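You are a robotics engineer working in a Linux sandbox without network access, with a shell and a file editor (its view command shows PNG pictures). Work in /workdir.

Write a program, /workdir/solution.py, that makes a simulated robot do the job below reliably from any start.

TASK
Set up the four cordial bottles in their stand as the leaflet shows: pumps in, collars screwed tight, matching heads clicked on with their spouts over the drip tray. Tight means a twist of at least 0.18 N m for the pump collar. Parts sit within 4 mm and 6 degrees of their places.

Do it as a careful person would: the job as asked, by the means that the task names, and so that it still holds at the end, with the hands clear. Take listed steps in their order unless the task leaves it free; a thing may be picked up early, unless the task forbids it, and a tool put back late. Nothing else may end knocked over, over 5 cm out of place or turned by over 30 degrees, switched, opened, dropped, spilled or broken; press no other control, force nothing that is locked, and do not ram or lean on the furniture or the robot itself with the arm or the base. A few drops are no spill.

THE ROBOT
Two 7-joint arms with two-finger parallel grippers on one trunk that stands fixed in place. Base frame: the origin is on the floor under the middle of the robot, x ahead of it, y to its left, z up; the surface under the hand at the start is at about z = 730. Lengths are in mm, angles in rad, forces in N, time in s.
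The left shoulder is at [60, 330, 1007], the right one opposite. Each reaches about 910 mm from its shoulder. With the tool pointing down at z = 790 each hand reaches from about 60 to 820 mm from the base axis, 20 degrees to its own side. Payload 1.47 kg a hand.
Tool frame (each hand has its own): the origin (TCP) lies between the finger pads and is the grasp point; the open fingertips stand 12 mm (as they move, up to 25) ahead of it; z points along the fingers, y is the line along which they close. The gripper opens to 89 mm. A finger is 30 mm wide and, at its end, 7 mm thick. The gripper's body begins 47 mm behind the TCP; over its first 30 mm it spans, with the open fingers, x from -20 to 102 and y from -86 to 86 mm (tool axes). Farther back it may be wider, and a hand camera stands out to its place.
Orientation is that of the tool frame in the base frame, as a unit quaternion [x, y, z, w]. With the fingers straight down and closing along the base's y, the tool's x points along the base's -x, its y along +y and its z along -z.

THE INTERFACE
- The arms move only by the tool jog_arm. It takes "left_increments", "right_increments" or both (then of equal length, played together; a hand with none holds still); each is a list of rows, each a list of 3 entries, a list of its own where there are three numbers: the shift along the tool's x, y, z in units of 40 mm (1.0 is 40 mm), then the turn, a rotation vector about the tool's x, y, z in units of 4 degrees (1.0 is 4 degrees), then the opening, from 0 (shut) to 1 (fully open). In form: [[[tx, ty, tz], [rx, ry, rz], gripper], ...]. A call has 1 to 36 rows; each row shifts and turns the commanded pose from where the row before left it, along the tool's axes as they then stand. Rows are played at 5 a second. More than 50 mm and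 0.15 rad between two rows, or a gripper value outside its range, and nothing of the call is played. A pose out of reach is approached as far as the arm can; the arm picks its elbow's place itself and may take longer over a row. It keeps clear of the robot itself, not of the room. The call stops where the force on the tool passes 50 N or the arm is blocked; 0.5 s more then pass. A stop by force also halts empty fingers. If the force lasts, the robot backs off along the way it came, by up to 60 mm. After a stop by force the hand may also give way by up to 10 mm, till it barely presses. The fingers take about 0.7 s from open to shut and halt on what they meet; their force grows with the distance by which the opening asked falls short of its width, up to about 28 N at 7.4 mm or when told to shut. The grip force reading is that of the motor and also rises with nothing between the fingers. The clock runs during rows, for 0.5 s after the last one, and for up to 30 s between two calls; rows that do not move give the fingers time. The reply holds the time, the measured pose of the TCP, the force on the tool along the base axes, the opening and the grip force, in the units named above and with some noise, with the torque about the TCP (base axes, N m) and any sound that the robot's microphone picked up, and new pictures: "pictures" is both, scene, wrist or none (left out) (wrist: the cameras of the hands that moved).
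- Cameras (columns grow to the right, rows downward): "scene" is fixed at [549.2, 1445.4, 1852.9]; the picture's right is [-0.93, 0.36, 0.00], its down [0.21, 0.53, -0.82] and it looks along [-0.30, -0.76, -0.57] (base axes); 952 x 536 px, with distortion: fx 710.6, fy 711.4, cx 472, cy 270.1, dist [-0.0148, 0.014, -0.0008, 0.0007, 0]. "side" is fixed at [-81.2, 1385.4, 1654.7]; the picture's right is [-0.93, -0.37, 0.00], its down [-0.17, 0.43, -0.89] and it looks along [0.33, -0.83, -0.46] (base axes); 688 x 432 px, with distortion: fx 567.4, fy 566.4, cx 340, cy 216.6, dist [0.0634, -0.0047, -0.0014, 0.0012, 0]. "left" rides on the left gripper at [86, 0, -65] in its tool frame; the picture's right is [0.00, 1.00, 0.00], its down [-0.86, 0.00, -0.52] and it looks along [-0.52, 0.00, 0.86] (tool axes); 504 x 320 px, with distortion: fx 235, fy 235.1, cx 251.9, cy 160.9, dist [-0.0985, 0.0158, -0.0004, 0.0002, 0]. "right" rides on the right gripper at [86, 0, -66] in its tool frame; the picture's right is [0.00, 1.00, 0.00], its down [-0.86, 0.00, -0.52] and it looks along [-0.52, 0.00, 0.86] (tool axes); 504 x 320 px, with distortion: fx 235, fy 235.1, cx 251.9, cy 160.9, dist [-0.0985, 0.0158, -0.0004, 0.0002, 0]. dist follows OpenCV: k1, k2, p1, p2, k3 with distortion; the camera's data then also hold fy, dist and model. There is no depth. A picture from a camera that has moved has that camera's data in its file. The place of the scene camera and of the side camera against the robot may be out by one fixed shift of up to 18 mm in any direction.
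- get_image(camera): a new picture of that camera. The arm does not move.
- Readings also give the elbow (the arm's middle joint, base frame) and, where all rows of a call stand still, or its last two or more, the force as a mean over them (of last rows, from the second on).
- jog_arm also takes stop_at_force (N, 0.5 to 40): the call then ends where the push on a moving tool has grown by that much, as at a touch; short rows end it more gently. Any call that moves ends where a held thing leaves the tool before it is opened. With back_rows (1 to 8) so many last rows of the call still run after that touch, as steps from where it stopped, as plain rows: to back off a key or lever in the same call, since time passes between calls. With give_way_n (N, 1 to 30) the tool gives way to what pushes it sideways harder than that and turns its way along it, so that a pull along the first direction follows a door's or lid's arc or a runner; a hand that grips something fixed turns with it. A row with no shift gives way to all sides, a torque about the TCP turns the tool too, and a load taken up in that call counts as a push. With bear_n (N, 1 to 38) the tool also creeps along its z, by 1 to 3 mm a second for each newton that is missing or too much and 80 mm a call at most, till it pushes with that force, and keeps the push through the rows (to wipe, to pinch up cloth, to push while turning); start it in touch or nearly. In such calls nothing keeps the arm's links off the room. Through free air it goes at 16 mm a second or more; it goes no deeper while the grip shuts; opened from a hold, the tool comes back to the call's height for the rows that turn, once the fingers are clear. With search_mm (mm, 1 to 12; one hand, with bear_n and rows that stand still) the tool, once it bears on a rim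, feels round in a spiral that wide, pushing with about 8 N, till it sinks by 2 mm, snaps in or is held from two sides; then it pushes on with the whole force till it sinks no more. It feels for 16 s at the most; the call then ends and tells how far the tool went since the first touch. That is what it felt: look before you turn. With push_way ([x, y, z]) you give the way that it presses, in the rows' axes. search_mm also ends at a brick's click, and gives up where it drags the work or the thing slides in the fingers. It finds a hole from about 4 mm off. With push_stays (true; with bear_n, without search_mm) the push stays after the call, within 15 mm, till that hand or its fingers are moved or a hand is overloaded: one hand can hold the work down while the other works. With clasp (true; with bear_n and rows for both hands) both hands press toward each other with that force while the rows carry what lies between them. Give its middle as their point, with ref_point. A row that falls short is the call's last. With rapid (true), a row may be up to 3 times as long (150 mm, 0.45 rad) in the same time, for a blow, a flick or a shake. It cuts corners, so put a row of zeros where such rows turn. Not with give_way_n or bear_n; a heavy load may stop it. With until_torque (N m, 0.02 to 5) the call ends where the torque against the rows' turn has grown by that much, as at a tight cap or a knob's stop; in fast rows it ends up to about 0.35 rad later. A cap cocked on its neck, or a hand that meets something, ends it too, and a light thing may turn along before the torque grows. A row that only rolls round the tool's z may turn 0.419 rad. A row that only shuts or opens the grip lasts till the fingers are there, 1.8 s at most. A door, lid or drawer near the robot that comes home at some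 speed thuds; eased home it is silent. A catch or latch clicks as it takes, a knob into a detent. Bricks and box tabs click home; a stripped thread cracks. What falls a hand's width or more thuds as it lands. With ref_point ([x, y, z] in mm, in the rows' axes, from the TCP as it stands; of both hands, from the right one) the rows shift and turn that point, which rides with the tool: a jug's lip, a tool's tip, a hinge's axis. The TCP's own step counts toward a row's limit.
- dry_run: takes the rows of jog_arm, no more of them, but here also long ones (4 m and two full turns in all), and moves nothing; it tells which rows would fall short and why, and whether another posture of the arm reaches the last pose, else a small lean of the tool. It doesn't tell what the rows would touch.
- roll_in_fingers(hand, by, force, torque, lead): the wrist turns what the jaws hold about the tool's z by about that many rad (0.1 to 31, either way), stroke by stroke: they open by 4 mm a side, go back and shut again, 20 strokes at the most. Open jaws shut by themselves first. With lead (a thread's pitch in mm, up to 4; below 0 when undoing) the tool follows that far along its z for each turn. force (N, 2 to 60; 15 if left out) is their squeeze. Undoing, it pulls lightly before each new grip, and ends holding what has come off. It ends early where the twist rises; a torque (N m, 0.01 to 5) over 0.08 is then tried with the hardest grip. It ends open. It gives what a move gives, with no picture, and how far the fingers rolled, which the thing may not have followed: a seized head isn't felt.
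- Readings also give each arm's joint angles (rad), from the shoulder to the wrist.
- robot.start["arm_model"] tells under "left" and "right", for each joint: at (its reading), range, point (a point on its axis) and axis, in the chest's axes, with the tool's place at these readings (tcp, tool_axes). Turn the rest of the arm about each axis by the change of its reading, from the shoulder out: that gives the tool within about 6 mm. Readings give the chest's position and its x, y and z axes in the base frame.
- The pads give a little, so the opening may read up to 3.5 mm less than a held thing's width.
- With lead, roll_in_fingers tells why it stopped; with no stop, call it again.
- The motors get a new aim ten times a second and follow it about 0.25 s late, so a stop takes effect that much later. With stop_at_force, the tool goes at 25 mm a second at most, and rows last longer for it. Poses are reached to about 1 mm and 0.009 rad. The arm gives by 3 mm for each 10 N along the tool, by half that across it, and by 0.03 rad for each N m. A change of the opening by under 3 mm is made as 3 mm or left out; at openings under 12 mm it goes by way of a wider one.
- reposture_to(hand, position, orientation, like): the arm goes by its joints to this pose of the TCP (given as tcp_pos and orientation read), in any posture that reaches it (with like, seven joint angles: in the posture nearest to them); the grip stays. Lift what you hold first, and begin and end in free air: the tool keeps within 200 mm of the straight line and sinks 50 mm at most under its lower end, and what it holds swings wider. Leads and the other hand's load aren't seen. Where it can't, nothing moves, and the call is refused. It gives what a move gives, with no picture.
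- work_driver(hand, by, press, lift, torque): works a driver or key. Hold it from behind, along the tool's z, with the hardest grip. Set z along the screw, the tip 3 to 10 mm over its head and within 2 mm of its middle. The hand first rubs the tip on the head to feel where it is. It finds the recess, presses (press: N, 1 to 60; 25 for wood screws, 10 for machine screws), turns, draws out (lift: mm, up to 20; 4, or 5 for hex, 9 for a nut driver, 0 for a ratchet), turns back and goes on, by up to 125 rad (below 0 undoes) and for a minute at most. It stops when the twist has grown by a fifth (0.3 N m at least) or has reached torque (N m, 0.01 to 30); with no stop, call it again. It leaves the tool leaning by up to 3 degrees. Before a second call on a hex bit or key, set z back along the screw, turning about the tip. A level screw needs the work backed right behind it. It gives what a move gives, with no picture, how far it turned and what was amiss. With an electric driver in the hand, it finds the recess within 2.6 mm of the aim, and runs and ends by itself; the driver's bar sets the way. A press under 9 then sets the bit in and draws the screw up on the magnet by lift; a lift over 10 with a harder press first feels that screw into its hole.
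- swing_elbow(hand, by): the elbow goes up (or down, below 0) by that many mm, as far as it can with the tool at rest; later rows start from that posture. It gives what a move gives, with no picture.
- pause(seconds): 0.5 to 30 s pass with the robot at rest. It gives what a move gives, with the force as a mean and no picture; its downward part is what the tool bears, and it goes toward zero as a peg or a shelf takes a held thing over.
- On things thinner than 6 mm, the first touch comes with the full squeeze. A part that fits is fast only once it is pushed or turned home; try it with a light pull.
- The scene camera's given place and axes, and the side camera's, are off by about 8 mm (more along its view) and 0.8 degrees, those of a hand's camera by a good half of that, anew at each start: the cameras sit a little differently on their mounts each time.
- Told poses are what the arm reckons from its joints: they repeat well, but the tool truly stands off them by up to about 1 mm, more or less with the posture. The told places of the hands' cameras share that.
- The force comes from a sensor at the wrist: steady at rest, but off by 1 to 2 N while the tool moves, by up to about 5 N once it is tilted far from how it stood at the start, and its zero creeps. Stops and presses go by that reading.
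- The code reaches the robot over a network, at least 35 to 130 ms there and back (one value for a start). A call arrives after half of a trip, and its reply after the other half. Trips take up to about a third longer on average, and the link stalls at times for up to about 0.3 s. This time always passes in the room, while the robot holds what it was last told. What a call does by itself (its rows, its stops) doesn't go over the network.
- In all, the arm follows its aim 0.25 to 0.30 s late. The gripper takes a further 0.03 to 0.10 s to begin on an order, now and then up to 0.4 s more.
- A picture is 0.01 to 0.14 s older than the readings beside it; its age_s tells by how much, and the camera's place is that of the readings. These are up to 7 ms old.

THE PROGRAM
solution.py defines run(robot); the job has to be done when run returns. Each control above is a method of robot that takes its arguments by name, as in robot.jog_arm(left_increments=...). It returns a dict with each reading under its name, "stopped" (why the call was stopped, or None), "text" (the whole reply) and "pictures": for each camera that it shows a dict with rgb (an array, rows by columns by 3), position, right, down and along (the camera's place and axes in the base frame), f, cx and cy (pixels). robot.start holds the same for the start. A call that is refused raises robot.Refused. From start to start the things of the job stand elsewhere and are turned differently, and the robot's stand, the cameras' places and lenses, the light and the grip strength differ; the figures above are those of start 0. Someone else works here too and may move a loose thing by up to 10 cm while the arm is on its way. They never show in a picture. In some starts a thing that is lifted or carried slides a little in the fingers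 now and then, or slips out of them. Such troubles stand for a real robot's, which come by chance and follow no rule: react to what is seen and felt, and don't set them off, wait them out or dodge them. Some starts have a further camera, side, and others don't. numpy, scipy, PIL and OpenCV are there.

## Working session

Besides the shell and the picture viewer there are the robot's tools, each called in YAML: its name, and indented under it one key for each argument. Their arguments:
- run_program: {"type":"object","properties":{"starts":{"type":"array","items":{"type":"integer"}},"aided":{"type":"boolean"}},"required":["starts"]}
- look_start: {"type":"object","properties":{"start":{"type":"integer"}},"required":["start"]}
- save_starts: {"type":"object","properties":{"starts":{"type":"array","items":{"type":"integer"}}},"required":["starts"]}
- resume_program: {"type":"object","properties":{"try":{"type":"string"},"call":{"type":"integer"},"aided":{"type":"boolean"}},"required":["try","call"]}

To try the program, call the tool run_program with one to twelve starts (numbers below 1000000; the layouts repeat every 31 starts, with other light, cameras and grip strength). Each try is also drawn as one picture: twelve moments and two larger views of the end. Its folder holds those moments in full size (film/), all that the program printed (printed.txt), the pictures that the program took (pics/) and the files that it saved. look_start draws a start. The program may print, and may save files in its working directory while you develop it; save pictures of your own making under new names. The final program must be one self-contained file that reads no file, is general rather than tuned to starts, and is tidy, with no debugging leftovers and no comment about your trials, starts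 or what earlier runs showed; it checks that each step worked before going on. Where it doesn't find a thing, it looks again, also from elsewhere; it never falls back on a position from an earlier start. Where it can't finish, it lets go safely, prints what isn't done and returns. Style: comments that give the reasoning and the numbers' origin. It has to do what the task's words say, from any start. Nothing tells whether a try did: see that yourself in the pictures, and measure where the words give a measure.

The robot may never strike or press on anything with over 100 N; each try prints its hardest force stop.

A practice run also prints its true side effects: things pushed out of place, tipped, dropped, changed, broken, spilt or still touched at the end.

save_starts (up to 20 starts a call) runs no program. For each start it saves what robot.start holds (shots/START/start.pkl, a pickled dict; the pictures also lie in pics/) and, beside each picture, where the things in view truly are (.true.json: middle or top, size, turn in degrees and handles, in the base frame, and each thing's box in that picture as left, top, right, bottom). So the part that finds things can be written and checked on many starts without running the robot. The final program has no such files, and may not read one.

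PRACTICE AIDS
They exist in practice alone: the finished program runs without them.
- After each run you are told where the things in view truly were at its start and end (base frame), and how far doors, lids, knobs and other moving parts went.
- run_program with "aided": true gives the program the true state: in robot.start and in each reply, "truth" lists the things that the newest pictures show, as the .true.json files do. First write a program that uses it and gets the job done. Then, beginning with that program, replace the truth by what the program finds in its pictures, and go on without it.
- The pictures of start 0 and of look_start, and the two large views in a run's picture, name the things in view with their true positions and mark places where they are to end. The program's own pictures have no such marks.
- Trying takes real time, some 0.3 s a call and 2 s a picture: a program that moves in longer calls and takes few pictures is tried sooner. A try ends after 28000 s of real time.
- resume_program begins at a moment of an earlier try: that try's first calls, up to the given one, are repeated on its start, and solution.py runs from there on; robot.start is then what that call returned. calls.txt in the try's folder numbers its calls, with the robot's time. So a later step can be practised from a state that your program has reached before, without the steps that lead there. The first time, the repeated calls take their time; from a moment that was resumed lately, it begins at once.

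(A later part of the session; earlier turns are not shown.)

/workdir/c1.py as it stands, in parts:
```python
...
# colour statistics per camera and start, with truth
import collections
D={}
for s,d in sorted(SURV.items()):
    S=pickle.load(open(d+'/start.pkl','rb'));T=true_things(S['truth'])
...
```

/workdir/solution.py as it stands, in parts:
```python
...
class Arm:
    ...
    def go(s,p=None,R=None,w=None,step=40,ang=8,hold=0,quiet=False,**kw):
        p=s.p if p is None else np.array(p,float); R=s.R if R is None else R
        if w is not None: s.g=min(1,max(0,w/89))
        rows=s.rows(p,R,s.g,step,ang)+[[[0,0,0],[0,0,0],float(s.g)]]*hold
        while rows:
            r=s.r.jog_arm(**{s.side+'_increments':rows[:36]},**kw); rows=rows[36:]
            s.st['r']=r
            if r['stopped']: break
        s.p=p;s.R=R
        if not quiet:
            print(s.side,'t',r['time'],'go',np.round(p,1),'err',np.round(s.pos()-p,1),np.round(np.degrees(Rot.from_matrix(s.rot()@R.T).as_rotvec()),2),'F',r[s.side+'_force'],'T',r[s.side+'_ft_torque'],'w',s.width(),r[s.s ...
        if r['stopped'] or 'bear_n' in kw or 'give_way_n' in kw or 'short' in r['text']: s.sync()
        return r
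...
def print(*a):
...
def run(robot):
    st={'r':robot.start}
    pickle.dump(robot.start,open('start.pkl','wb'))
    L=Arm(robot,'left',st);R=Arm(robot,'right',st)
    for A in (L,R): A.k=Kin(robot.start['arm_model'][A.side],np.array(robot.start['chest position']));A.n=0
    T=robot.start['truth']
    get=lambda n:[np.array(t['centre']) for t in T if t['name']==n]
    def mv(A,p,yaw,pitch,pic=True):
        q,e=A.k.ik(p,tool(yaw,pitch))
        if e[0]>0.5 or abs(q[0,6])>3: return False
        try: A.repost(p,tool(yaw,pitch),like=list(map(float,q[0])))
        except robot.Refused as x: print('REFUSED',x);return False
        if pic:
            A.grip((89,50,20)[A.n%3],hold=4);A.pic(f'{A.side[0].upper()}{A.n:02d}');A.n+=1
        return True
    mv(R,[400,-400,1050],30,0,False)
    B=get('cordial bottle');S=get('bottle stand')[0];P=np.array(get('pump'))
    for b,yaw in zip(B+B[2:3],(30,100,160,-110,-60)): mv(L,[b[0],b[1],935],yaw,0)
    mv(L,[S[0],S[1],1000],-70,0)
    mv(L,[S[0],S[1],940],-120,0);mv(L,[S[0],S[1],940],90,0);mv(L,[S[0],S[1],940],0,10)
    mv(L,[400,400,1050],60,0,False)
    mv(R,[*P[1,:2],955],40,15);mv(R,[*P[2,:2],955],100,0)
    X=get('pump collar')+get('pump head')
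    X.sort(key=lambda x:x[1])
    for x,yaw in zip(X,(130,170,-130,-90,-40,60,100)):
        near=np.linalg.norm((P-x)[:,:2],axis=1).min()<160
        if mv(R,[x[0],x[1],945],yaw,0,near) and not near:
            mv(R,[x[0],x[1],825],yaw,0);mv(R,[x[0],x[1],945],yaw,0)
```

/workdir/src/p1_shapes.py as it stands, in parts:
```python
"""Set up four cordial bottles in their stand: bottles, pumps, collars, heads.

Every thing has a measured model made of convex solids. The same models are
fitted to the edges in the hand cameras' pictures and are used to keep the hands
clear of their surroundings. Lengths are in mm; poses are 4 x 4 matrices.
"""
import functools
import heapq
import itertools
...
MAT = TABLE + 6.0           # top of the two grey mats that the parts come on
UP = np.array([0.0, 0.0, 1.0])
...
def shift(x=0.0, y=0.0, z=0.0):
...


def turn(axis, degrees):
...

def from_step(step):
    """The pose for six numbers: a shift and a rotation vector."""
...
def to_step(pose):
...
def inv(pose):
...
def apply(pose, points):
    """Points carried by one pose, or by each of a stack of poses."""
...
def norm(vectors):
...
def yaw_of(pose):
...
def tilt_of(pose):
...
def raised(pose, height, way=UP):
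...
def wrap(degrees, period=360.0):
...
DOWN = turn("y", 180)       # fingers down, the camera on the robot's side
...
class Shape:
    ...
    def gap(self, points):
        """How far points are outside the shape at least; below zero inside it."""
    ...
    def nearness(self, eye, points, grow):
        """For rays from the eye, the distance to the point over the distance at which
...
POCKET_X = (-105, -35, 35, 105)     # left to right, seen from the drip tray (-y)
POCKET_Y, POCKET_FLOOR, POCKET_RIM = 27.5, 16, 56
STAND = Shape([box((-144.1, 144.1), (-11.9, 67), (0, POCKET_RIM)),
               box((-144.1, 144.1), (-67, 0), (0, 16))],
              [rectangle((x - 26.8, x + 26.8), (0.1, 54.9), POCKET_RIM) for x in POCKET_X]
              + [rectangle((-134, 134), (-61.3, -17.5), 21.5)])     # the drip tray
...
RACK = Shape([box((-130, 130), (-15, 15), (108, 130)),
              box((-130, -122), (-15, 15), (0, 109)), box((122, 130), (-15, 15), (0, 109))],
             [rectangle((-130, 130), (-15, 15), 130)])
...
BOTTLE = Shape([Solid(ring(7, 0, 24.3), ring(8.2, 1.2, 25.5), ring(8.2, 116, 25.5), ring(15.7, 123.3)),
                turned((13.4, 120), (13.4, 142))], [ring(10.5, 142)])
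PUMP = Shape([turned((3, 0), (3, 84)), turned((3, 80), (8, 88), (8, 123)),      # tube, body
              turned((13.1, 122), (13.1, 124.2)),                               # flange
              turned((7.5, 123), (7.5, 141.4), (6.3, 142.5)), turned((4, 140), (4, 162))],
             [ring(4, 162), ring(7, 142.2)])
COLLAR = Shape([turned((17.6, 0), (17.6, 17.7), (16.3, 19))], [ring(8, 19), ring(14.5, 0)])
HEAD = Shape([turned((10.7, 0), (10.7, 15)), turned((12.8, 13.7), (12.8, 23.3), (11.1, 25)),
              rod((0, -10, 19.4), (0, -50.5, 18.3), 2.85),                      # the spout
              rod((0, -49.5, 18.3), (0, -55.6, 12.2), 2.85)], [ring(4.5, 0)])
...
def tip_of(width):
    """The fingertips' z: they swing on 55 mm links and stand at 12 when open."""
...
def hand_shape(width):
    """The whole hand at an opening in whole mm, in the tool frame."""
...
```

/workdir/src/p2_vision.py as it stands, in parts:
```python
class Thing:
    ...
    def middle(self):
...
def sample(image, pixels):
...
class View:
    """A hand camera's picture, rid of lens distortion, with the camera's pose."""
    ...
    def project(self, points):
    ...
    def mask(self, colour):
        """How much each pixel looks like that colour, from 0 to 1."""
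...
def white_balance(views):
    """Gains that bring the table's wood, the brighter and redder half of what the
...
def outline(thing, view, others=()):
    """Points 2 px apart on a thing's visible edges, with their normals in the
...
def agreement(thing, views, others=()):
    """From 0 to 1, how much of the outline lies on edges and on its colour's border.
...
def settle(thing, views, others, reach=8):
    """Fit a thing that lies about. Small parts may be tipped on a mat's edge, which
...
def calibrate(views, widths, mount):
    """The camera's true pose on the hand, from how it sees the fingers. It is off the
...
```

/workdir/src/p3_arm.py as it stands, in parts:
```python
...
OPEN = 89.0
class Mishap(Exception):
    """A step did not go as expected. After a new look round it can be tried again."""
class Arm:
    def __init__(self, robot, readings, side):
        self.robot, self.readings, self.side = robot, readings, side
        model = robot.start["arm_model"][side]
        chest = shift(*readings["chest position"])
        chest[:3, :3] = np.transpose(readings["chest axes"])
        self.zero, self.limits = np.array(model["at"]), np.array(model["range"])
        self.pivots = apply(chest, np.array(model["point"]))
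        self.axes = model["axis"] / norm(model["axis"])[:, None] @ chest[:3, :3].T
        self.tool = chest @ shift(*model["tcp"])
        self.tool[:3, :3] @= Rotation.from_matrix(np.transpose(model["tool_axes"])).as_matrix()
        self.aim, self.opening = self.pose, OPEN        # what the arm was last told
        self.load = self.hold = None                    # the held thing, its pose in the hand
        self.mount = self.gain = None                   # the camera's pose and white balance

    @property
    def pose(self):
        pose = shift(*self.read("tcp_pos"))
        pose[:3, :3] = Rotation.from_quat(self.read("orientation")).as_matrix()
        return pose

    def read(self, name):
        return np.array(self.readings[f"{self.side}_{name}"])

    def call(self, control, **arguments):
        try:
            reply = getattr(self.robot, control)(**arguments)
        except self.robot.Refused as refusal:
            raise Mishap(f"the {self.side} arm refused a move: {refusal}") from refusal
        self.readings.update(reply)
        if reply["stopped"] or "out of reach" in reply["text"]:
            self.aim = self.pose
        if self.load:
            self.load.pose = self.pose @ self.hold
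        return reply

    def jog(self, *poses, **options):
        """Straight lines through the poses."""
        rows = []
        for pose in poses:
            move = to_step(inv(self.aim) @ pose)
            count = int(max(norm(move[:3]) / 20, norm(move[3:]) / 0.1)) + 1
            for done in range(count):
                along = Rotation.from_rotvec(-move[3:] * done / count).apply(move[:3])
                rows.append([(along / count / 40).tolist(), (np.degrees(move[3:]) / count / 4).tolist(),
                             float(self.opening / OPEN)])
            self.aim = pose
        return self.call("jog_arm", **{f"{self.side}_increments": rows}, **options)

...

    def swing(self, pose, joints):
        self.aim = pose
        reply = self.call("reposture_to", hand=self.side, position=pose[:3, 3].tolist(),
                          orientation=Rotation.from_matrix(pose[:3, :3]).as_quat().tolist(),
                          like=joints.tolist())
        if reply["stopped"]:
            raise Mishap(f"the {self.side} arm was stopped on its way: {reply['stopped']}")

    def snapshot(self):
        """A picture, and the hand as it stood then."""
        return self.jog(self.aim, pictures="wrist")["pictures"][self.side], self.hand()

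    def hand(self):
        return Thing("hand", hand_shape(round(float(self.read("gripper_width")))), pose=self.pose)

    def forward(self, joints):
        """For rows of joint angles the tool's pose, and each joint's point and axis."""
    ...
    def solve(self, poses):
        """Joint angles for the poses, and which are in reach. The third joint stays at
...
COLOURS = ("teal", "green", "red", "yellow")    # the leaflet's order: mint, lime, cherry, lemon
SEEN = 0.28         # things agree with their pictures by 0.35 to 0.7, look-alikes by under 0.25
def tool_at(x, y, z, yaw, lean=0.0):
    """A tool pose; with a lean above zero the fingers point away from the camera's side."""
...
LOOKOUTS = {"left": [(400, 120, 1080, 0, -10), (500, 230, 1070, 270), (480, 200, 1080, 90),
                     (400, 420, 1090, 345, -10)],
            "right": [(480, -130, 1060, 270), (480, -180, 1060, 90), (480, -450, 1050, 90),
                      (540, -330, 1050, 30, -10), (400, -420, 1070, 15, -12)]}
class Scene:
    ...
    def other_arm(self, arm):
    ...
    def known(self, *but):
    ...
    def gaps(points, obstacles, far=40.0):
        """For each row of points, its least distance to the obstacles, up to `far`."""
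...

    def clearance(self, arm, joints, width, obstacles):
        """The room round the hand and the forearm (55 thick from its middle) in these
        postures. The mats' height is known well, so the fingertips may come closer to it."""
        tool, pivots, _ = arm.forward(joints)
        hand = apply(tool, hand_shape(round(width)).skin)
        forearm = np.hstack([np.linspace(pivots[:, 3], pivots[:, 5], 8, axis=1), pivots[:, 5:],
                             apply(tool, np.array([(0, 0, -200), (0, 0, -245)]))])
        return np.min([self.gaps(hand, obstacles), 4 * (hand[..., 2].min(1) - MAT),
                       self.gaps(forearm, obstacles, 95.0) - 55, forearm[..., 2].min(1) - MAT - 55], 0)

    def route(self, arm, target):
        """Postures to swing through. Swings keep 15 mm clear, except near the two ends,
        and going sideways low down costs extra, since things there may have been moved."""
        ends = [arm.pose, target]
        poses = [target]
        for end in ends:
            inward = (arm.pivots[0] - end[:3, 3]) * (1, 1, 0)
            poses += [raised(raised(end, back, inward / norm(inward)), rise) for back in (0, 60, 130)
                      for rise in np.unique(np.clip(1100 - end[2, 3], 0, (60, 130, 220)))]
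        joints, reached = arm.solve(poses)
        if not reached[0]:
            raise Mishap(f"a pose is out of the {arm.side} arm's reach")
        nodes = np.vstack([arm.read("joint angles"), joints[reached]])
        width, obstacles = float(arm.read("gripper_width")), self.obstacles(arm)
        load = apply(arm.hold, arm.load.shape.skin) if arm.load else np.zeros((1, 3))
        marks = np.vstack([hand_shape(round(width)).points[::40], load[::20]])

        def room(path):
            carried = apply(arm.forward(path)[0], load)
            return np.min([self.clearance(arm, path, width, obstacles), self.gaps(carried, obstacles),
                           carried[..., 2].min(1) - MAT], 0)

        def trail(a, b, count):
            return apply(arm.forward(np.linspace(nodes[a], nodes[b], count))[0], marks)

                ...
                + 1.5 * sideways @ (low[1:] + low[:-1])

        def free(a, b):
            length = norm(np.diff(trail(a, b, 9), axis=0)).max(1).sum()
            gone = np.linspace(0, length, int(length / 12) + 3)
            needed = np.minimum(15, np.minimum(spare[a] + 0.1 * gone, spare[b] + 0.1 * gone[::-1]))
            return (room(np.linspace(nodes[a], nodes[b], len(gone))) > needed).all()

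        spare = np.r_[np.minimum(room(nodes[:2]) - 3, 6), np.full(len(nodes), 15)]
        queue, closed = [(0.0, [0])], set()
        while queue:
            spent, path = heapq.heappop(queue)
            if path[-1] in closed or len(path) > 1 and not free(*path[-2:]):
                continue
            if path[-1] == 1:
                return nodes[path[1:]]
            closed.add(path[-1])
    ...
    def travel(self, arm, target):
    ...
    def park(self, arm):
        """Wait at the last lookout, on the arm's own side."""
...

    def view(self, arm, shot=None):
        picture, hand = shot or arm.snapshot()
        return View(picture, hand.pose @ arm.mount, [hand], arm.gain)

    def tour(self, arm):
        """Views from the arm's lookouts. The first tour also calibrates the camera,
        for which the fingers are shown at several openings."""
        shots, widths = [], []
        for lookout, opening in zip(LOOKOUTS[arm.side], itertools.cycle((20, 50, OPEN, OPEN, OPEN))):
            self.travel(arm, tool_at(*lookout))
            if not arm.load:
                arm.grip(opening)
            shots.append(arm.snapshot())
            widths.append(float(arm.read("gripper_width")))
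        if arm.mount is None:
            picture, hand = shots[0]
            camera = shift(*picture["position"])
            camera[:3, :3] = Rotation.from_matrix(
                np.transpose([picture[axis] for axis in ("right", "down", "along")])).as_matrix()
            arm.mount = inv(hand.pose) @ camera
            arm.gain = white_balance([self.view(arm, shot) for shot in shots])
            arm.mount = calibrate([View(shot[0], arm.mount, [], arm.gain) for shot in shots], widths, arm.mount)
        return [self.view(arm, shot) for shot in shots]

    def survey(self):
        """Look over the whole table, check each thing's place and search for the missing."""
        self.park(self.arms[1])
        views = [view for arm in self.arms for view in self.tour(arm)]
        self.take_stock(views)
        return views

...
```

```bash
cd /workdir && python3 - <<'EOF'
import re
s=open('src/p3_arm.py').read()
def rep(a,b,n=1):
    global s
    assert s.count(a)>=1,a
    s=s.replace(a,b)
rep('''        self.aim, self.opening = self.pose, OPEN        # what the arm was last told
        self.load = self.hold = None                    # the held thing, its pose in the hand
        self.mount = self.gain = None                   # the camera's pose and white balance
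''','''        self.opening = OPEN                 # as last asked for
        self.load = self.grasp = None       # the held thing, and how it was taken
        self.hold = None                    # its pose in the tool frame
        self.mount = self.gain = None       # the camera's pose there, and its white balance
''')
rep('''    def read(self, name):''','''    @property
    def width(self):
        return float(self.read("gripper_width"))

    def read(self, name):''')
rep('''        if reply["stopped"] or "out of reach" in reply["text"]:
            self.aim = self.pose
''','')
a=s.index('    def jog(self');b=s.index('    def swing(')
s=s[:a]+'''    def jog(self, pose, **options):
        """A straight line. It is reckoned from the measured pose, so a move that goes on
        the way the last one went also takes out the joints' slack."""
        move = to_step(inv(self.pose) @ pose)
        count = int(max(norm(move[:3]) / 20, norm(move[3:]) / 0.1)) + 1
        step, twist = move[:3] / count, move[3:] / count
        rows = [[(Rotation.from_rotvec(-twist * done).apply(step) / 40).tolist(),
                 (np.degrees(twist) / 4).tolist(), self.opening / OPEN] for done in range(count)]
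        return self.call("jog_arm", **{f"{self.side}_increments": rows}, **options)

    def grip(self, opening):
        self.opening = min(float(opening), OPEN)
        self.jog(self.pose)

'''+s[b:]
rep('''        self.aim = pose
        reply = self.call("reposture''','''        reply = self.call("reposture''')
rep('self.jog(self.aim, pictures','self.jog(self.pose, pictures')
rep('hand_shape(round(float(self.read("gripper_width"))))','hand_shape(round(self.width))')
rep('float(arm.read("gripper_width"))','arm.width')
a=s.index('    def clearance(');b=s.index('    def route(')
s=s[:a]+'''    def clearance(self, arm, joints, width, obstacles):
        """The room round the hand and the forearm (55 thick from its middle) in these
        postures. The mats' height is known well, so the fingertips may come closer to it.
        Far to the side of the things there may be a wall."""
        tool, pivots, _ = arm.forward(joints)
        hand = apply(tool, hand_shape(round(width)).skin)
        forearm = np.hstack([np.linspace(pivots[:, 3], pivots[:, 5], 8, axis=1), pivots[:, 5:],
                             apply(tool, np.array([(0, 0, -200), (0, 0, -245)]))])
        sides = [-350, 350] + [thing.middle[1] for thing in self.known()]
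        return np.min([self.gaps(hand, obstacles), 4 * (hand[..., 2].min(1) - MAT - 2),
                       self.gaps(forearm, obstacles, 95.0) - 55, forearm[..., 2].min(1) - MAT - 55,
                       forearm[..., 1].min(1) - min(sides) + 150, max(sides) + 150 - forearm[..., 1].max(1)], 0)

    def room(self, arm, joints):
        """The room round the arm as it is now, and round its load."""
        obstacles = self.obstacles(arm)
        room = self.clearance(arm, joints, arm.width, obstacles)
        if arm.load:
            load = apply(arm.forward(joints)[0] @ arm.hold, arm.load.shape.skin)
            room = np.min([room, self.gaps(load, obstacles), load[..., 2].min(1) - MAT], 0)
        return room

    @staticmethod
    def hidden(point, eyes, obstacles):
        return np.max([thing.nearness(point, eyes, 3) for thing in obstacles], 0) > 1

'''+s[b:]
a=s.index('        width, obstacles = arm.width');b=s.index('        def trail(')
s=s[:a]+'''        marks = hand_shape(round(arm.width)).points[::40]
        if arm.load:
            marks = np.vstack([marks, apply(arm.hold, arm.load.shape.points[::20])])

'''+s[b:]
rep('return (room(np.linspace','return (self.room(arm, np.linspace')
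rep('np.minimum(room(nodes[:2])','np.minimum(self.room(arm, nodes[:2])')
a=s.index('    def view(self');b=s.index('    def tour(')
s=s[:a]+'''    def view(self, arm):
        """A new view. What the hand holds is checked in it, and then masked out."""
        picture, hand = arm.snapshot()
        view = View(picture, hand.pose @ arm.mount, [hand], arm.gain)
        if arm.load:
            self.check_hold(arm, view)
            view = View(picture, view.pose, [hand, arm.load], arm.gain)
        return view

    def check_hold(self, arm, view):
        """Between flat pads a part can slide along them, swivel on them and roll.
        That it has done so is believed only if the picture agrees clearly better."""
        part = arm.load
        if arm.width < arm.grasp.width / 2:
            raise Mishap(f"the {part.name} has slipped out of the fingers")
        frame, others = part.pose @ arm.grasp.frame, self.obstacles(arm)
        best = part.at(fit([(view, part)], frame, (0.3, 0.1, 0.2, 0.001, 0.002, 0.02), others, 4))
        score = agreement(best, [view], others) + 0.06
        starts = [(0, 0, 0)] if score > 0.5 else itertools.product((0, -6, 6), (0, -6, 6), (0, -15, 15))
        for x, z, swivel in starts:
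            guess = part.at(frame @ shift(x, 0, z) @ turn("y", swivel) @ inv(arm.grasp.frame))
            guess.pose = fit([(view, guess)], frame, (4, 0.2, 4, 0.002, 0.1, 0.1), others, 13)
            if agreement(guess, [view], others) > max(score, SEEN):
                best, score = guess, agreement(guess, [view], others)
        dev_hold(arm, view, part, best, others)  #DEV
        part.pose, arm.hold = best.pose, inv(arm.pose) @ best.pose

    def look_at(self, arm, point, like, apart):
        """A close view of a point past the fingers, with the hand turned as nearly as it
        can be like the given pose. The things `apart` are the ones to be looked at."""
        turns = [shift(*-like[:3, 3]) @ like]
        turns += [tool_at(0, 0, 0, yaw, lean) for yaw in range(0, 360, 30) for lean in (0, -30)]
        options = list(itertools.product(turns, (140, 170, 200, 240, 290)))
        poses = np.array([shift(*point) @ turned_by @ shift(*-(arm.mount @ (0, -0.2 * far, far, 1))[:3])
                          for turned_by, far in options])
        joints, reached = arm.solve(poses)
        eyes = (poses @ arm.mount)[:, :3, 3]
        cost = np.array([far + 100 * norm(to_step(inv(like) @ turned_by)[3:]) for turned_by, far in options])
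        cost += 300 * (self.hidden(point, eyes, self.known(arm.load, *apart)) | (eyes[:, 2] < point[2] + 100))
        cost[~reached | (self.room(arm, joints) < 15)] = np.inf
        if cost.min() == np.inf:
            raise Mishap(f"the {arm.side} hand finds no place to look from")
        self.travel(arm, poses[cost.argmin()])
        return self.view(arm)

'''+s[b:]
a=s.index('    def tour(');b=s.index('    def survey(')
s=s[:a]+'''    def tour(self, arm):
        """Views from the arm's lookouts. The first tour also calibrates the camera,
        for which the fingers are shown at several openings."""
        shots, widths = [], []
        for lookout, opening in zip(LOOKOUTS[arm.side], (20, 50, OPEN, OPEN, OPEN)):
            self.travel(arm, tool_at(*lookout))
            if not arm.load:
                arm.grip(opening)
            picture, hand = arm.snapshot()
            shots.append((picture, [hand, arm.load.at(arm.load.pose)] if arm.load else [hand]))
            widths.append(arm.width)

        def views():
            return [View(picture, near[0].pose @ arm.mount, near, arm.gain) for picture, near in shots]

        if arm.mount is None:
            camera = shift(*picture["position"])
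            camera[:3, :3] = Rotation.from_matrix(
                np.transpose([picture[axis] for axis in ("right", "down", "along")])).as_matrix()
            arm.mount = inv(hand.pose) @ camera
            arm.gain = white_balance(views())
            arm.mount = calibrate([View(shot[0], arm.mount, [], arm.gain) for shot in shots], widths, arm.mount)
        return views()

'''+s[b:]
rep('''        self.park(self.arms[1])
''','''        for arm in sorted(self.arms, key=lambda arm: abs(arm.pose[1, 3])):
            if arm.side == "right" or arm.pose[1, 3] < -100:
                self.park(arm)
''') if False else None
open('src/p3_arm.py','w').write(s)
p=open('src/p1_shapes.py').read()
p=p.replace('import functools\n','import collections\nimport functools\n')
open('src/p1_shapes.py','w').write(p)
EOF
cat > src/p4_hands.py <<'EOF'


# ---------------------------------------------------------------- grasping

# The tool's pose in the part's frame; `frame` has y across the pads and z along the part.
Grasp = collections.namedtuple("Grasp", "cost width pose frame by_foot")
# The tool's pose on a part, and the direction that it comes from and leaves in.
Stance = collections.namedtuple("Stance", "cost arm grasp tool way", defaults=[None] * 4)
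NO_STANCE = Stance(np.inf)

# Bands that the pads can take: frame, width, lower and upper end, turns of the hand.
# Parts that lie the wrong way up are taken by the foot, which leaves their top to the other hand.
FOOT = turn("y", 180)
BANDS = {BOTTLE: [(shift(), 52, 85, 114, [0])],
         PUMP: [(shift(), 15, 127, 142, [0])],
         COLLAR: [(shift(), 35.6, 5, 19, [0]), (FOOT, 35.6, -8, 0, [0])],
         HEAD: [(shift(), 25.6, 11, 25, [90, 270, 70, 110, 250, 290]), (FOOT, 21.5, -7, 0, range(0, 360, 30))],
         STAND: [(shift(y=POCKET_Y), 16, 40, 56, [90, 270])],       # the wall between two pockets
         RACK: [(shift(), 30, 112, 130, [0])]}
ALIKE = {BOTTLE: 90, PUMP: 20, COLLAR: 15, HEAD: 360, STAND: 360, RACK: 180}    # turns that change nothing
DEPTH = {BOTTLE: 40, PUMP: 122, COLLAR: 48, HEAD: 11}       # from first overlap to the seat
GAPE = 16           # how much wider than a part the fingers open
HOVER = 65
TOUCH = 6           # N; the reading is off by up to 2 while the arm moves


def cheapest(stances):
    return min(stances, key=lambda stance: stance.cost, default=NO_STANCE)


def distance(shape, pose, other):
    """The most that a point on the shape differs between two poses."""
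    return norm(apply(pose, shape.points) - apply(other, shape.points)).max()


@functools.lru_cache(None)
def grasps(shape):
    """Ways to hold a shape, plainest first. The hand may lean about the line that it closes
    along, or stand back; the pads' lowest corner never passes the band's lower end."""
    found = []
    for origin, width, low, high, spins in BANDS[shape]:
        by_foot, half = origin is FOOT, (high - low) / 2
        for spin, lean, back in itertools.product(spins, (0, -15, 15, -30, 30, -45, -60, -75, -90),
                                                  (0,) if by_foot else (0, 3, 6)):
            sine, cosine = np.sin(np.radians(lean)), np.cos(np.radians(lean))
            x = (14.6 - half) * sine        # a pad is 29.2 wide and ends 1.4 short of the tip
            height = low + max(half, half * cosine + (14.6 - abs(x)) * abs(sine))
            frame = origin @ shift(z=height) @ turn("z", spin)
            pose = frame @ tool_at(0, 0, 0, 0, lean) @ shift(-x, 0, 1.4 + half - back - tip_of(width))
            cost = max(lean / 3, -lean / 5) + 1.5 * back + abs(wrap(spin, 90)) / 10
            if shape is not HEAD or hand_shape(round(width + 4)).gap(apply(inv(pose), shape.skin)).min() > 1:
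                found.append(Grasp(cost, width, pose, frame, by_foot))
    return sorted(found, key=lambda grasp: grasp.cost)


class Hands(Scene):
    """Taking things, and bringing them into a hold that suits the place they go to."""

    def __init__(self, robot):
        super().__init__(robot)
        self.spots = []     # where parts have stood level, so that another can be set there

    def stance(self, arm, grasp, part, pose, rise=HOVER, slanted=False, obstacles=None):
        """The best way to have the hand on a part at that pose, with a straight way of
        `rise` to it: from above or, if it may be `slanted`, along the fingers."""
        if obstacles is None:
            obstacles = self.known(part)
        tools = [pose @ turn("z", spin) @ grasp.pose for spin in range(0, 360, ALIKE[part.shape])]
        options = [(tool, UP) for tool in tools if tool[2, 2] < 0.1]
        options += [(tool, -tool[:3, 2]) for tool in tools if slanted and -0.99 < tool[2, 2] < 0.1]
        if not options:
            return NO_STANCE
        poses = np.array([[raised(tool, h, way) for h in np.linspace(0, rise, 5)] for tool, way in options])
        joints, reached = arm.solve(poses.reshape(-1, 4, 4))
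        joints = joints.reshape(-1, 5, 7)
        usable = np.flatnonzero(reached.reshape(-1, 5).all(1) & (np.ptp(joints[..., 6], axis=1) < 1))
        room = np.full(len(options), 12.0)
        for level in range(5):
            if len(usable):
                room[usable] = np.minimum(
                    room[usable], self.clearance(arm, joints[usable, level], grasp.width + GAPE, obstacles))
                usable = usable[room[usable] > 2.5]
        top = part.at(pose).middle + 0.4 * part.shape.high[2] * max(pose[2, 2], 0) * UP
        cost = (12 - room) ** 2 / 6 + 0.3 * abs(joints[:, 0, 6]) \
            + 10 * self.hidden(top, (poses[:, 3] @ arm.mount)[:, :3, 3], obstacles)
        return cheapest(Stance(cost[i], arm, grasp, *options[i]) for i in usable)

    def placing(self, arm, grasp, part, goal):
        return NO_STANCE if grasp.by_foot else self.stance(arm, grasp, part, goal, DEPTH[part.shape] + 25)

    def plan(self, part, pose, goal=None, detours=True, limit=np.inf):
        """How to take a part at that pose so that it gets to the goal most simply: straight
        there, or else by way of the table or of the other hand."""
        best = Stance(limit)
        seated = pose[2, 3] > MAT + 4 and tilt_of(pose) < 10
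        rise = max(HOVER, seated * (DEPTH.get(part.shape, 0) + 15))
        for grasp, arm in itertools.product(grasps(part.shape), self.arms):
            if grasp.cost + 60 * grasp.by_foot >= best.cost:
                continue
            stance = self.stance(arm, grasp, part, pose, rise, not seated)
            cost = grasp.cost + stance.cost
            if goal is not None and cost < best.cost:
                detour = 60 if grasp.by_foot else 20 if grasp.pose[2, 2] < -0.4 else np.inf
                cost += min(self.placing(arm, grasp, part, goal).cost,
                            detour if detours and part.shape is not PUMP else np.inf)
            if cost < best.cost:
                best = stance._replace(cost=cost)
        return best if best.arm else NO_STANCE

    def review(self, part, views):
        """Correct a loose part's pose from close views, and those of its neighbours."""
        others = self.known(part)
        guesses = [part]
        if part.shape is COLLAR:    # from afar its two ends look much the same
            guesses.append(part.at(part.pose @ shift(z=COLLAR.high[2]) @ FOOT))
        guesses = [settle(guess, views, others, 13) for guess in guesses]
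        scores = [agreement(guess, views, others) for guess in guesses]
        dev_fit("review", part, guesses, scores, views, others)  #DEV
        if max(scores) < SEEN:
            raise Mishap(f"the {part.name} is not where it was")
        self.move(part, guesses[np.argmax(scores)].pose)
        for thing in others:
            if thing.base is None and norm(thing.middle - part.middle) < thing.radius + 80 < 250:
                guess = settle(thing, views, self.known(thing))
                if agreement(guess, views, self.known(thing)) > SEEN + 0.1:
                    part_pose = part.pose
                    self.move(thing, guess.pose)
                    part.pose = part_pose

    def take(self, part, stance, review):
        """Close the fingers on a part, looking twice on the way. False if the part
        turns out to lie so differently that the grasp has to be chosen anew."""
        _, arm, grasp, tool, way = stance
        planned, views = part.pose, []
        on_part = inv(planned) @ tool
        arm.grip(grasp.width + GAPE)
        self.travel(arm, raised(tool, HOVER, way))
        for height in (28, 0):
            views.append(self.view(arm))
            review(part, views)
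            aim = part.pose @ on_part
            if norm(to_step(inv(tool) @ aim) * (1, 1, 1, 70, 70, 40)) > 8:
                arm.jog(raised(tool, HOVER, way))
                return False
            arm.jog(raised(aim, height, way), stop_at_force=TOUCH)
            if norm((arm.pose - raised(aim, height, way))[:3, 3]) > 3.5:
                arm.jog(raised(tool, HOVER, way))
                raise Mishap(f"the fingers met something on their way to the {part.name}")
        arm.grip(0)
        if abs(arm.width - grasp.width) > 3:
            arm.grip(0)         # the fingers start late now and then
        if abs(arm.width - grasp.width) > 3:
            arm.grip(max(arm.width, grasp.width) + GAPE)
            arm.jog(raised(aim, HOVER, way))
            raise Mishap(f"the fingers did not close on the {part.name}")
        # The pads have centred and squared the part; in the other ways it is as last seen.
        arm.hold = from_step(to_step(inv(arm.pose) @ aim) * (1, 0, 1, 0, 1, 0)) @ inv(grasp.pose)
        arm.load, arm.grasp, part.base = part, grasp, None
        return True

    @staticmethod
    def let_go(arm, way=UP):
        arm.load = None
        arm.grip(arm.grasp.width + GAPE)
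        arm.jog(raised(arm.pose, 36, way))

    def slide(self, thing, by):
        """Draw the stand or the rack a little way along the table."""
        for _ in range(3):
            stance = self.plan(thing, thing.pose)
            if stance.arm:
                self.park(self.other_arm(stance.arm))
                if self.take(thing, stance, self.review):
                    stance.arm.jog(shift(*by) @ stance.arm.pose, stop_at_force=20)
                    return self.let_go(stance.arm)
        raise Mishap(f"the {thing.name} could not be drawn nearer")

    def pick(self, part, goal):
        stance = self.plan(part, part.pose, goal)
        if not stance.arm:
            raise Mishap(f"no hand can get at the {part.name}")
        arm = stance.arm
        self.park(self.other_arm(arm))
        if self.take(part, stance, self.review):
            seated = part.pose[2, 3] > MAT + 4 and tilt_of(part.pose) < 10
            if not seated and abs(part.pose[2, 2]) > 0.999:
                self.spots.append(np.r_[part.pose[:2, 3], apply(part.pose, part.shape.points)[:, 2].min()])
            if arm.jog(raised(arm.pose, max(HOVER, seated * (DEPTH[part.shape] + 15)), stance.way))["stopped"]:
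                raise Mishap(f"lifting the {part.name} failed")
            self.view(arm)

    def set_down(self, arm, goal):
        """Stand the held part on a free spot, turned so that it can go to the goal from there."""
        part, best = arm.load, NO_STANCE
        for spot, yaw in itertools.product(self.spots, range(0, ALIKE[part.shape], 45)):
            pose = shift(*spot) @ turn("z", yaw_of(goal) + yaw)
            if best.cost > 4 and self.gaps(apply(pose, part.shape.skin)[None], self.known(part))[0] > 20:
                stance = self.stance(arm, arm.grasp, part, pose)
                if stance.cost < best.cost:
                    onward = min(self.plan(part, pose, goal, False, min(best.cost - stance.cost, 20)).cost, 50)
                    best = cheapest([best, stance._replace(cost=stance.cost + onward)])
        if not best.arm:
            raise Mishap(f"there is no place to set the {part.name} down")
        self.park(self.other_arm(arm))
        self.travel(arm, raised(best.tool, HOVER))
        self.view(arm)
        tool = best.tool @ inv(arm.grasp.pose) @ inv(arm.hold)
        arm.jog(raised(tool, 35))
        arm.jog(raised(tool, -3), stop_at_force=TOUCH / 2)
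        self.let_go(arm)

    def hand_over(self, giver, goal):
        """Hold the part out level between the two arms, for the other hand to take its top."""
        part, taker, best, offer = giver.load, self.other_arm(giver), NO_STANCE, None
        toward = turn("x", -90 if giver.side == "right" else 90)
        poses = np.array([shift(x, 0, 1040) @ toward @ turn("z", roll) @ inv(giver.hold)
                          for x in (420, 500) for roll in range(0, 360, 30)])
        joints, reached = giver.solve(poses)
        for tool in poses[reached & (self.room(giver, joints) > 15)]:
            obstacles = self.known(part) + [giver.hand().at(tool)]
            for grasp in grasps(part.shape):
                if grasp.cost < min(best.cost, 10) and grasp.pose[2, 2] < -0.99:
                    stance = self.stance(taker, grasp, part, tool @ giver.hold, HOVER, True, obstacles)
                    if grasp.cost + stance.cost < best.cost:
                        best, offer = stance._replace(cost=grasp.cost + stance.cost), tool
        if not best.arm:
            raise Mishap(f"the hands cannot pass the {part.name}")

        def review(part, views):
            others = self.known(part) + [giver.hand()]
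            seen = part.at(fit([(v, part) for v in views], shift(*part.middle), [2] * 3 + [0.02] * 3, others))
            dev_fit("offer", part, [seen], [agreement(seen, views, others)], views, others)  #DEV
            part.pose = seen.pose

        self.park(taker)
        self.travel(giver, offer)
        self.view(giver)
        if self.take(part, best._replace(way=-best.tool[:3, 2]), review):
            self.let_go(giver, -giver.pose[:3, 2])
            self.park(giver)
            self.view(taker)

    def fetch(self, part, goal):
        """Get a part into a hand that can set it at the goal, and give the stance for that."""
        for _ in range(10):
            arm = next((arm for arm in self.arms if arm.load is part), None)
            if arm is None:
                self.pick(part, goal)
            elif arm.grasp.by_foot:
                self.hand_over(arm, goal)
            else:
                stance = self.placing(arm, arm.grasp._replace(pose=inv(arm.hold)), part, goal)
                if stance.arm:
                    return stance
                self.set_down(arm, goal)
        raise Mishap(f"the {part.name} could not be got into a good hold")
EOF
cat > src/p5_job.py <<'EOF'


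# ---------------------------------------------------------------- the job

HEIGHT = {BOTTLE: 0, PUMP: 20, COLLAR: 128, HEAD: 171.5}    # of each foot, over the bottle's
THREAD = 6          # a collar's travel: two turns of 3 mm
TIGHT = 0.25        # N m: the 0.18 asked for, with a margin for the sensor


class Job(Hands):
    def __init__(self, robot):
        super().__init__(robot)
        self.pockets = {}                                   # colour: x along the stand
        self.stacks = {colour: [] for colour in COLOURS}    # the parts fitted so far
        self.tight = set()

    def read_labels(self, views):
        """Each pocket has its cordial's colour on a label above the tray. Where the labels
        show too poorly to say otherwise, the leaflet's order holds."""
        votes = 0.1 * np.eye(4)
        for view, (number, x) in itertools.product(views, enumerate(POCKET_X)):
            points = apply(self.stand.pose, np.array(
                [(x + along, -12, z) for along in range(-24, 25, 6) for z in range(32, 49, 4)]))
            if apply(inv(self.stand.pose), view.eye[None])[0, 1] < -100:
                pixels = view.project(points)[None]
                seen = sample(view.clear, pixels) * ~self.hidden(view.eye, points, self.known(self.stand))
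                votes[number] += [np.mean(seen * sample(view.mask(colour), pixels)) for colour in COLOURS]
        log("labels", votes.round(2).tolist())  #DEV
        order = max(itertools.permutations(range(4)), key=lambda order: votes[range(4), order].sum())
        self.pockets = {COLOURS[colour]: x for colour, x in zip(order, POCKET_X)}

    def seat(self, shape, colour):
        """Where a part belongs: on the axis of the two below it, and square with the stand."""
        pose = self.stand.pose @ shift(self.pockets[colour], POCKET_Y, POCKET_FLOOR)
        below = [part for part in self.stacks[colour] if HEIGHT[part.shape] < HEIGHT[shape]][-2:]
        if below:
            pose[:3, 3] = np.mean([part.pose[:3, 3] - HEIGHT[part.shape] * UP for part in below], 0)
        return raised(pose, HEIGHT[shape] + THREAD * (shape is COLLAR and colour not in self.tight))

    def sight(self, colour, views):
        """Correct the poses of the stand and of what is in this pocket from close views."""
        held, scores = [arm.load for arm in self.arms], []
        for thing in [self.stand] + self.stacks[colour]:
            others = self.known(thing, *held)
            play = 3 if thing is self.stand else 1
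            seen = thing.at(fit([(view, thing) for view in views], thing.pose,
                                (play, play, 0.4, 1e-5, 1e-5, 0.03), others, 8 if thing.radius > 100 else 4))
            scores.append(agreement(seen, views, others))
            dev_fit("sight", thing, [seen], scores[-1:], views, others)  #DEV
            if scores[-1] > SEEN:
                self.move(thing, seen.pose)
        if max(scores) < SEEN:
            raise Mishap("the stand is not where it was")

    def bring_in_reach(self):
        """Screwing needs an upright hand, which reaches 700 from its shoulder at the collars'
        height. A stand too far off for that is drawn nearer, by less than the 50 allowed."""
        ways = [min(((arm.pivots[0] - self.seat(BOTTLE, colour)[:3, 3]) * (1, 1, 0) for arm in self.arms), key=norm)
                for colour in COLOURS]
        way = max(ways, key=norm)
        if norm(way) > 700:
            self.slide(self.stand, way / norm(way) * min(norm(way) - 690, 42))

    def install(self, part, colour):
        """Fetch a part, set it into its seat, and see that it stays there."""
        stance = self.fetch(part, self.seat(part.shape, colour))
        arm, stack, depth = stance.arm, self.stacks[colour], DEPTH[part.shape]
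        spin = inv(self.seat(part.shape, colour)) @ stance.tool @ arm.hold

        def tool(height):
            return raised(self.seat(part.shape, colour) @ spin @ inv(arm.hold), height)

        def left():
            return arm.pose[2, 3] - tool(0)[2, 3]

        self.park(self.other_arm(arm))
        mouth = self.seat(part.shape, colour)[:3, 3] + (depth - 20 * (len(stack) > 1)) * UP
        views = [self.look_at(arm, mouth, stance.tool, [self.stand] + stack)]
        self.sight(colour, views)
        self.travel(arm, tool(depth + 25))
        for attempt in range(3):
            arm.jog(tool(depth + 12))
            views.append(self.view(arm))
            self.sight(colour, views)
            arm.jog(tool(depth + 5))
            weight = arm.read("force")
            arm.jog(tool(-6), stop_at_force=TOUCH)
            log("  down: left %.1f" % left(), "lateral", (arm.pose - tool(0))[:2, 3].round(1), "F", arm.read("force") - weight)  #DEV
            if part.shape is HEAD:
                home = self.click(arm, tool(0), weight)
            else:
                if left() > 3.5 and attempt:
                    arm.jog(arm.pose, bear_n=8, search_mm=4, push_way=(-arm.pose[2, :3]).tolist())
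                home = left() < 3.5
            if home:
                break
            arm.jog(raised(arm.pose, depth + 25 - left()))
            views = []
        else:
            raise Mishap(f"the {part.name} does not go into its seat")
        self.ease_off(arm, weight)
        self.let_go(arm)
        self.confirm(arm, part, colour)

    @staticmethod
    def click(arm, seated, weight):
        """Press a head down its stem till it snaps, which takes up to some 35 N. The arm bends
        aside by 0.1 mm for each N, so each step also steers it back over the stem."""
        for _ in range(40):
            aside = (seated - arm.pose)[:2, 3]
            reply = arm.jog(shift(*0.6 * aside, -1.5) @ arm.pose)
            if "snap" in reply["text"] or "click" in reply["text"]:
                return True
            if reply["stopped"] or norm(arm.read("force") - weight) > 43 or arm.pose[2, 3] < seated[2, 3] - 6:
                break
        return False

    @staticmethod
    def ease_off(arm, weight):
        """Take the push off before letting go, or the hand would spring down."""
        pressed = arm.pose
        for _ in range(5):
            push = (arm.read("force") - weight)[2]
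            if push < 4:
                break
            arm.jog(shift(*(pressed - arm.pose)[:2, 3], min(push / 2.5, 5)) @ arm.pose)

    def confirm(self, arm, part, colour):
        """Look at a part that was just let go; if it sits as it should, it counts as fitted."""
        views, others = [self.view(arm)], self.known(part)
        seen = part.at(fit([(views[0], part)], shift(*part.middle), (2, 2, 1, 0.01, 0.01, 0.05), others))
        score = agreement(seen, views, others)
        dev_fit("confirm", part, [seen], [score], views, others)  #DEV
        seat, top = self.seat(part.shape, colour), (0, 0, part.shape.high[2], 1)
        log("  confirm off", ((seen.pose - seat) @ top)[:3].round(1), "yaw %.1f" % wrap(yaw_of(seen.pose) - yaw_of(seat), ALIKE[part.shape]))  #DEV
        if score < SEEN * 0.7 or norm((seen.pose - seat) @ top) > 5:
            raise Mishap(f"the {part.name} did not stay in its seat")
        part.pose = shift(*(seen.pose @ top)[:2], seat[2, 3]) @ turn("z", yaw_of(seen.pose))
        part.base = self.stand
        self.stacks[colour].append(part)

    def tighten(self, colour):
        collar = self.stacks[colour][2]
        stances = [self.stance(arm, grasps(COLLAR)[0], collar, collar.pose, 50) for arm in self.arms]
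        stance = cheapest(s._replace(cost=s.cost + norm((s.tool - s.arm.pose)[:3, 3]) / 50) for s in stances if s.arm)
        if not stance.arm:
            raise Mishap(f"no hand can stand upright over the {colour} bottle's collar")
        arm, on_collar, views = stance.arm, inv(collar.pose) @ stance.tool, []
        self.park(self.other_arm(arm))
        arm.grip(stance.grasp.width + GAPE)
        self.travel(arm, raised(stance.tool, 50))
        for height in (20, 0):
            views.append(self.view(arm))
            self.sight(colour, views)
            if arm.jog(raised(collar.pose @ on_collar, height), stop_at_force=TOUCH)["stopped"]:
                raise Mishap("the fingers met something on their way to a collar")
        reply = arm.call("roll_in_fingers", hand=arm.side, by=20, force=20, torque=TIGHT, lead=3)
        arm.grip(stance.grasp.width + GAPE)
        arm.jog(raised(arm.pose, 50))
        if "torque asked for" not in (reply["stopped"] or ""):
            raise Mishap(f"the {colour} bottle's collar did not come tight: {reply['stopped']}")
        collar.pose = raised(collar.pose, -THREAD)
        self.sight(colour, [self.view(arm)])
        self.tight.add(colour)

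    def choose(self, parts, colour):
        """Of parts that are all alike, the one in hand or the easiest to fit next."""
        loose = [part for part in parts if part.pose is not None and part.base is not self.stand]
        if not loose:
            raise Mishap(f"no {parts[0].name} is to be seen")
        best, cost = loose[0], np.inf
        for part in loose:
            if any(arm.load is part for arm in self.arms) or len(parts) == 1:
                return part
            plan = self.plan(part, part.pose, self.seat(part.shape, colour), limit=cost)
            if plan.arm:
                best, cost = part, plan.cost
        return best

    def put_bottle(self, colour):
        self.install(self.choose([self.bottles[colour]], colour), colour)

    def put_pump(self, colour):
        self.install(self.choose(self.pumps, colour), colour)

    def screw_collar(self, colour):
        if len(self.stacks[colour]) == 2:
            self.install(self.choose(self.collars, colour), colour)
        self.tighten(colour)

    def click_head(self, colour):
        self.install(self.choose([self.heads[colour]], colour), colour)

    def recover(self):
        for arm in self.arms:
            if arm.load and arm.width < arm.grasp.width / 2:
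                arm.load.pose = None
                arm.load = None
        self.survey()

    def work(self):
        views = self.survey()
        self.read_labels(views)
        self.bring_in_reach()
        order = sorted(COLOURS, key=lambda colour: -norm(self.seat(BOTTLE, colour)[:3, 3] - self.arms[1].pivots[0]))
        mishaps = 0
        for step in (self.put_bottle, self.put_pump, self.screw_collar, self.click_head):
            waiting = list(order)
            while waiting:
                try:
                    step(waiting[0])
                    waiting.pop(0)
                except Mishap as mishap:
                    print(mishap)
                    log("MISHAP", mishap)  #DEV
                    mishaps += 1
                    if mishaps > 3:
                        return
                    if not any(arm.load for arm in self.arms):
                        waiting.append(waiting.pop(0))
                    self.recover()
        for arm in self.arms:
            self.park(arm)


def run(robot):
    Job(robot).work()
EOF
cat > src/dev.py <<'EOF'


# ================= DEV ONLY
import pickle, time, traceback
_LOG = open("log.txt", "w"); _S = {"n": 0, "pic": 0, "t": 0.0, "truth": None, "job": None}
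np.set_printoptions(suppress=True, linewidth=200, legacy="1.25")
def log(*a):
    print("[%d %.0fs]" % (_S["n"], _S["t"]), *a, file=_LOG, flush=True)
def ps(p):
    return "None" if p is None else "(%.1f %.1f %.1f y%.1f t%.1f)" % (*p[:3, 3], yaw_of(p), tilt_of(p))
def st(p):
    s = to_step(p); return "[%.1f %.1f %.1f | %.1f %.1f %.1f]" % (*s[:3], *np.degrees(s[3:]))
def terr(thing):
    names = {STAND: "bottle stand", BOTTLE: "cordial bottle", PUMP: "pump", COLLAR: "pump collar", HEAD: "pump head"}
    T = [t for t in _S["truth"] or [] if t["name"] == names.get(thing.shape)]
    if not T: return ""
    c = apply(thing.pose, np.array([(0, -22.5 * (thing.shape is HEAD), thing.shape.high[2] / 2)]))[0]
    t = min(T, key=lambda t: norm(c - t["centre"]))
    return "ERR %s tilt %d" % ((c - t["centre"]).round(1), t["tilt"]) if norm(c - t["centre"]) < 40 else "ERR far"
def overlay(v, t, others, size=300):
    pts = outline(t, v, others)[0]
    px = v.project(pts if len(pts) > 5 else apply(t.pose, t.shape.points)); lo, hi = px.min(0), px.max(0)
    s = min(max(hi - lo) * 1.15 + 24, 600); c0 = (lo + hi) / 2 - s / 2; k = size / s
    im = cv2.warpAffine(np.clip(v.rgb[:, :, ::-1], 0, 1) ** 0.75, np.array([[k, 0, -k * c0[0]], [0, k, -k * c0[1]]]), (size, size), flags=cv2.INTER_CUBIC)
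    im = np.uint8(np.clip(im, 0, 1) * 255)
    for q in (v.project(pts) - c0) * k:
        cv2.circle(im, tuple(np.int32(np.clip(q, -1e4, 1e4) * 16).tolist()), 8, (255, 0, 255), -1, cv2.LINE_AA, 4)
    return im
def dev_fit(tag, part, guesses, scores, views, others):
    g = guesses[int(np.argmax(scores))]; _S["pic"] += 1
    log("  %s#%d %s" % (tag, _S["pic"], part.name), ps(g.pose), "d", (g.middle - part.middle).round(1), "agr", np.round(scores, 2), terr(g))
    cv2.imwrite("o%03d.jpg" % _S["pic"], overlay(views[-1], g, others))
def dev_hold(arm, view, part, best, others):
    _S["pic"] += 1
    log("  hold#%d %s" % (_S["pic"], part.name), "change", st(inv(part.pose @ arm.grasp.frame) @ best.pose @ arm.grasp.frame),
        "vs nominal", st(inv(arm.pose @ inv(arm.grasp.pose) @ arm.grasp.frame) @ best.pose @ arm.grasp.frame), "agr %.2f" % agreement(best, [view], others), terr(best))
    cv2.imwrite("o%03d.jpg" % _S["pic"], overlay(view, best, others))
_call = Arm.call
def _dcall(self, control, **k):
    r = _call(self, control, **k); _S["n"] += 1; _S["t"] = r["time"]
    if r.get("truth"): _S["truth"] = r["truth"]
    if r.get("pictures"):
        P = dict(r["pictures"][self.side]); P["rgb"] = cv2.imencode(".png", np.asarray(P["rgb"], np.uint8))[1]; J = _S["job"]
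        pickle.dump(dict(P=P, side=self.side, pose=self.pose, w=self.width, mount=self.mount, gain=self.gain, truth=r.get("truth"),
                         things=[t.pose for t in J.things], load=J.things.index(self.load) if self.load else None,
                         grasp=tuple(self.grasp) if self.grasp else None), open("s%04d.pkl" % _S["n"], "wb"))
    ex = [l for l in r["text"].split("\n") if not l.startswith(("left_", "right_", "chest", "time", "head pan", "truth"))]
    opts = {a: b for a, b in k.items() if a in ("stop_at_force", "bear_n", "search_mm", "by")}
    print("[%d %.0fs]      ." % (_S["n"], _S["t"]), self.side[0], control[:4], opts or "", ps(self.pose @ DOWN), "w", self.width, "F", self.read("force"), "T", self.read("ft_torque"), " | ".join(ex)[:260], file=_LOG, flush=True)
    return r
Arm.call = _dcall
def _wrap(cls, name, before=None, after=None):
    f = getattr(cls, name)
    def g(self, *a, **k):
        if before: log(name.upper(), before(self, *a, **k))
        r = f(self, *a, **k)
        if after: after(self, r, *a)
        return r
    setattr(cls, name, g)
def _stance(s):
    return "none" if not s.arm else "%s cost %.1f grasp %.1f foot %d tool %s way %s" % (s.arm.side, s.cost, s.grasp.cost, s.grasp.by_foot, ps(s.tool @ DOWN), s.way.round(2))
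def _stock(self, r, views):
    for t in self.things:
        log("   stock", t.name, ps(t.pose), "" if t.pose is None else "agr %.2f %s" % (agreement(t, views, self.known(t)), terr(t)))
_wrap(Scene, "take_stock", None, _stock)
_wrap(Hands, "take", lambda s, p, stance, r: p.name + " " + _stance(stance))
_wrap(Hands, "fetch", None, lambda s, r, *a: log("PLACE", _stance(r)))
for _n in ("set_down", "hand_over", "slide"): _wrap(Hands, _n, lambda *a: "")
_wrap(Job, "install", lambda s, p, c: "%s -> %s cpu %.0f" % (p.name, c, time.process_time()))
_wrap(Job, "tighten", lambda s, c: c)
_init = Job.__init__
def _dinit(self, robot):
    _S["job"] = self; _init(self, robot)
Job.__init__ = _dinit
_run = run
def run(robot):
    try:
        _run(robot)
    except Exception:
        log(traceback.format_exc()); print(traceback.format_exc()[-400:])
    log("END cpu %.0f" % time.process_time())
EOF
cat > build.py <<'EOF'
import sys,glob
dev='dev' in sys.argv
s=''.join(open(f).read() for f in sorted(glob.glob('/workdir/src/p[0-9]*.py')))
if dev: s+=open('/workdir/src/dev.py').read()+''.join(open(f).read() for f in sys.argv[2:])
else: s=''.join(l for l in s.splitlines(True) if not l.rstrip().endswith('#DEV'))
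open('/workdir/solution.py','w').write(s);compile(s,'solution.py','exec');print(len(s.splitlines()),'lines')
EOF
python3 build.py dev; ls v/known*
```

```text
1520 lines
v/known0.pkl
v/known17.pkl
v/known18.pkl
v/known21.pkl
v/known22.pkl
v/known24.pkl
v/known26.pkl
v/known28.pkl
v/known29.pkl
v/known3.pkl
v/known30.pkl
v/known4.pkl
v/known6.pkl
```

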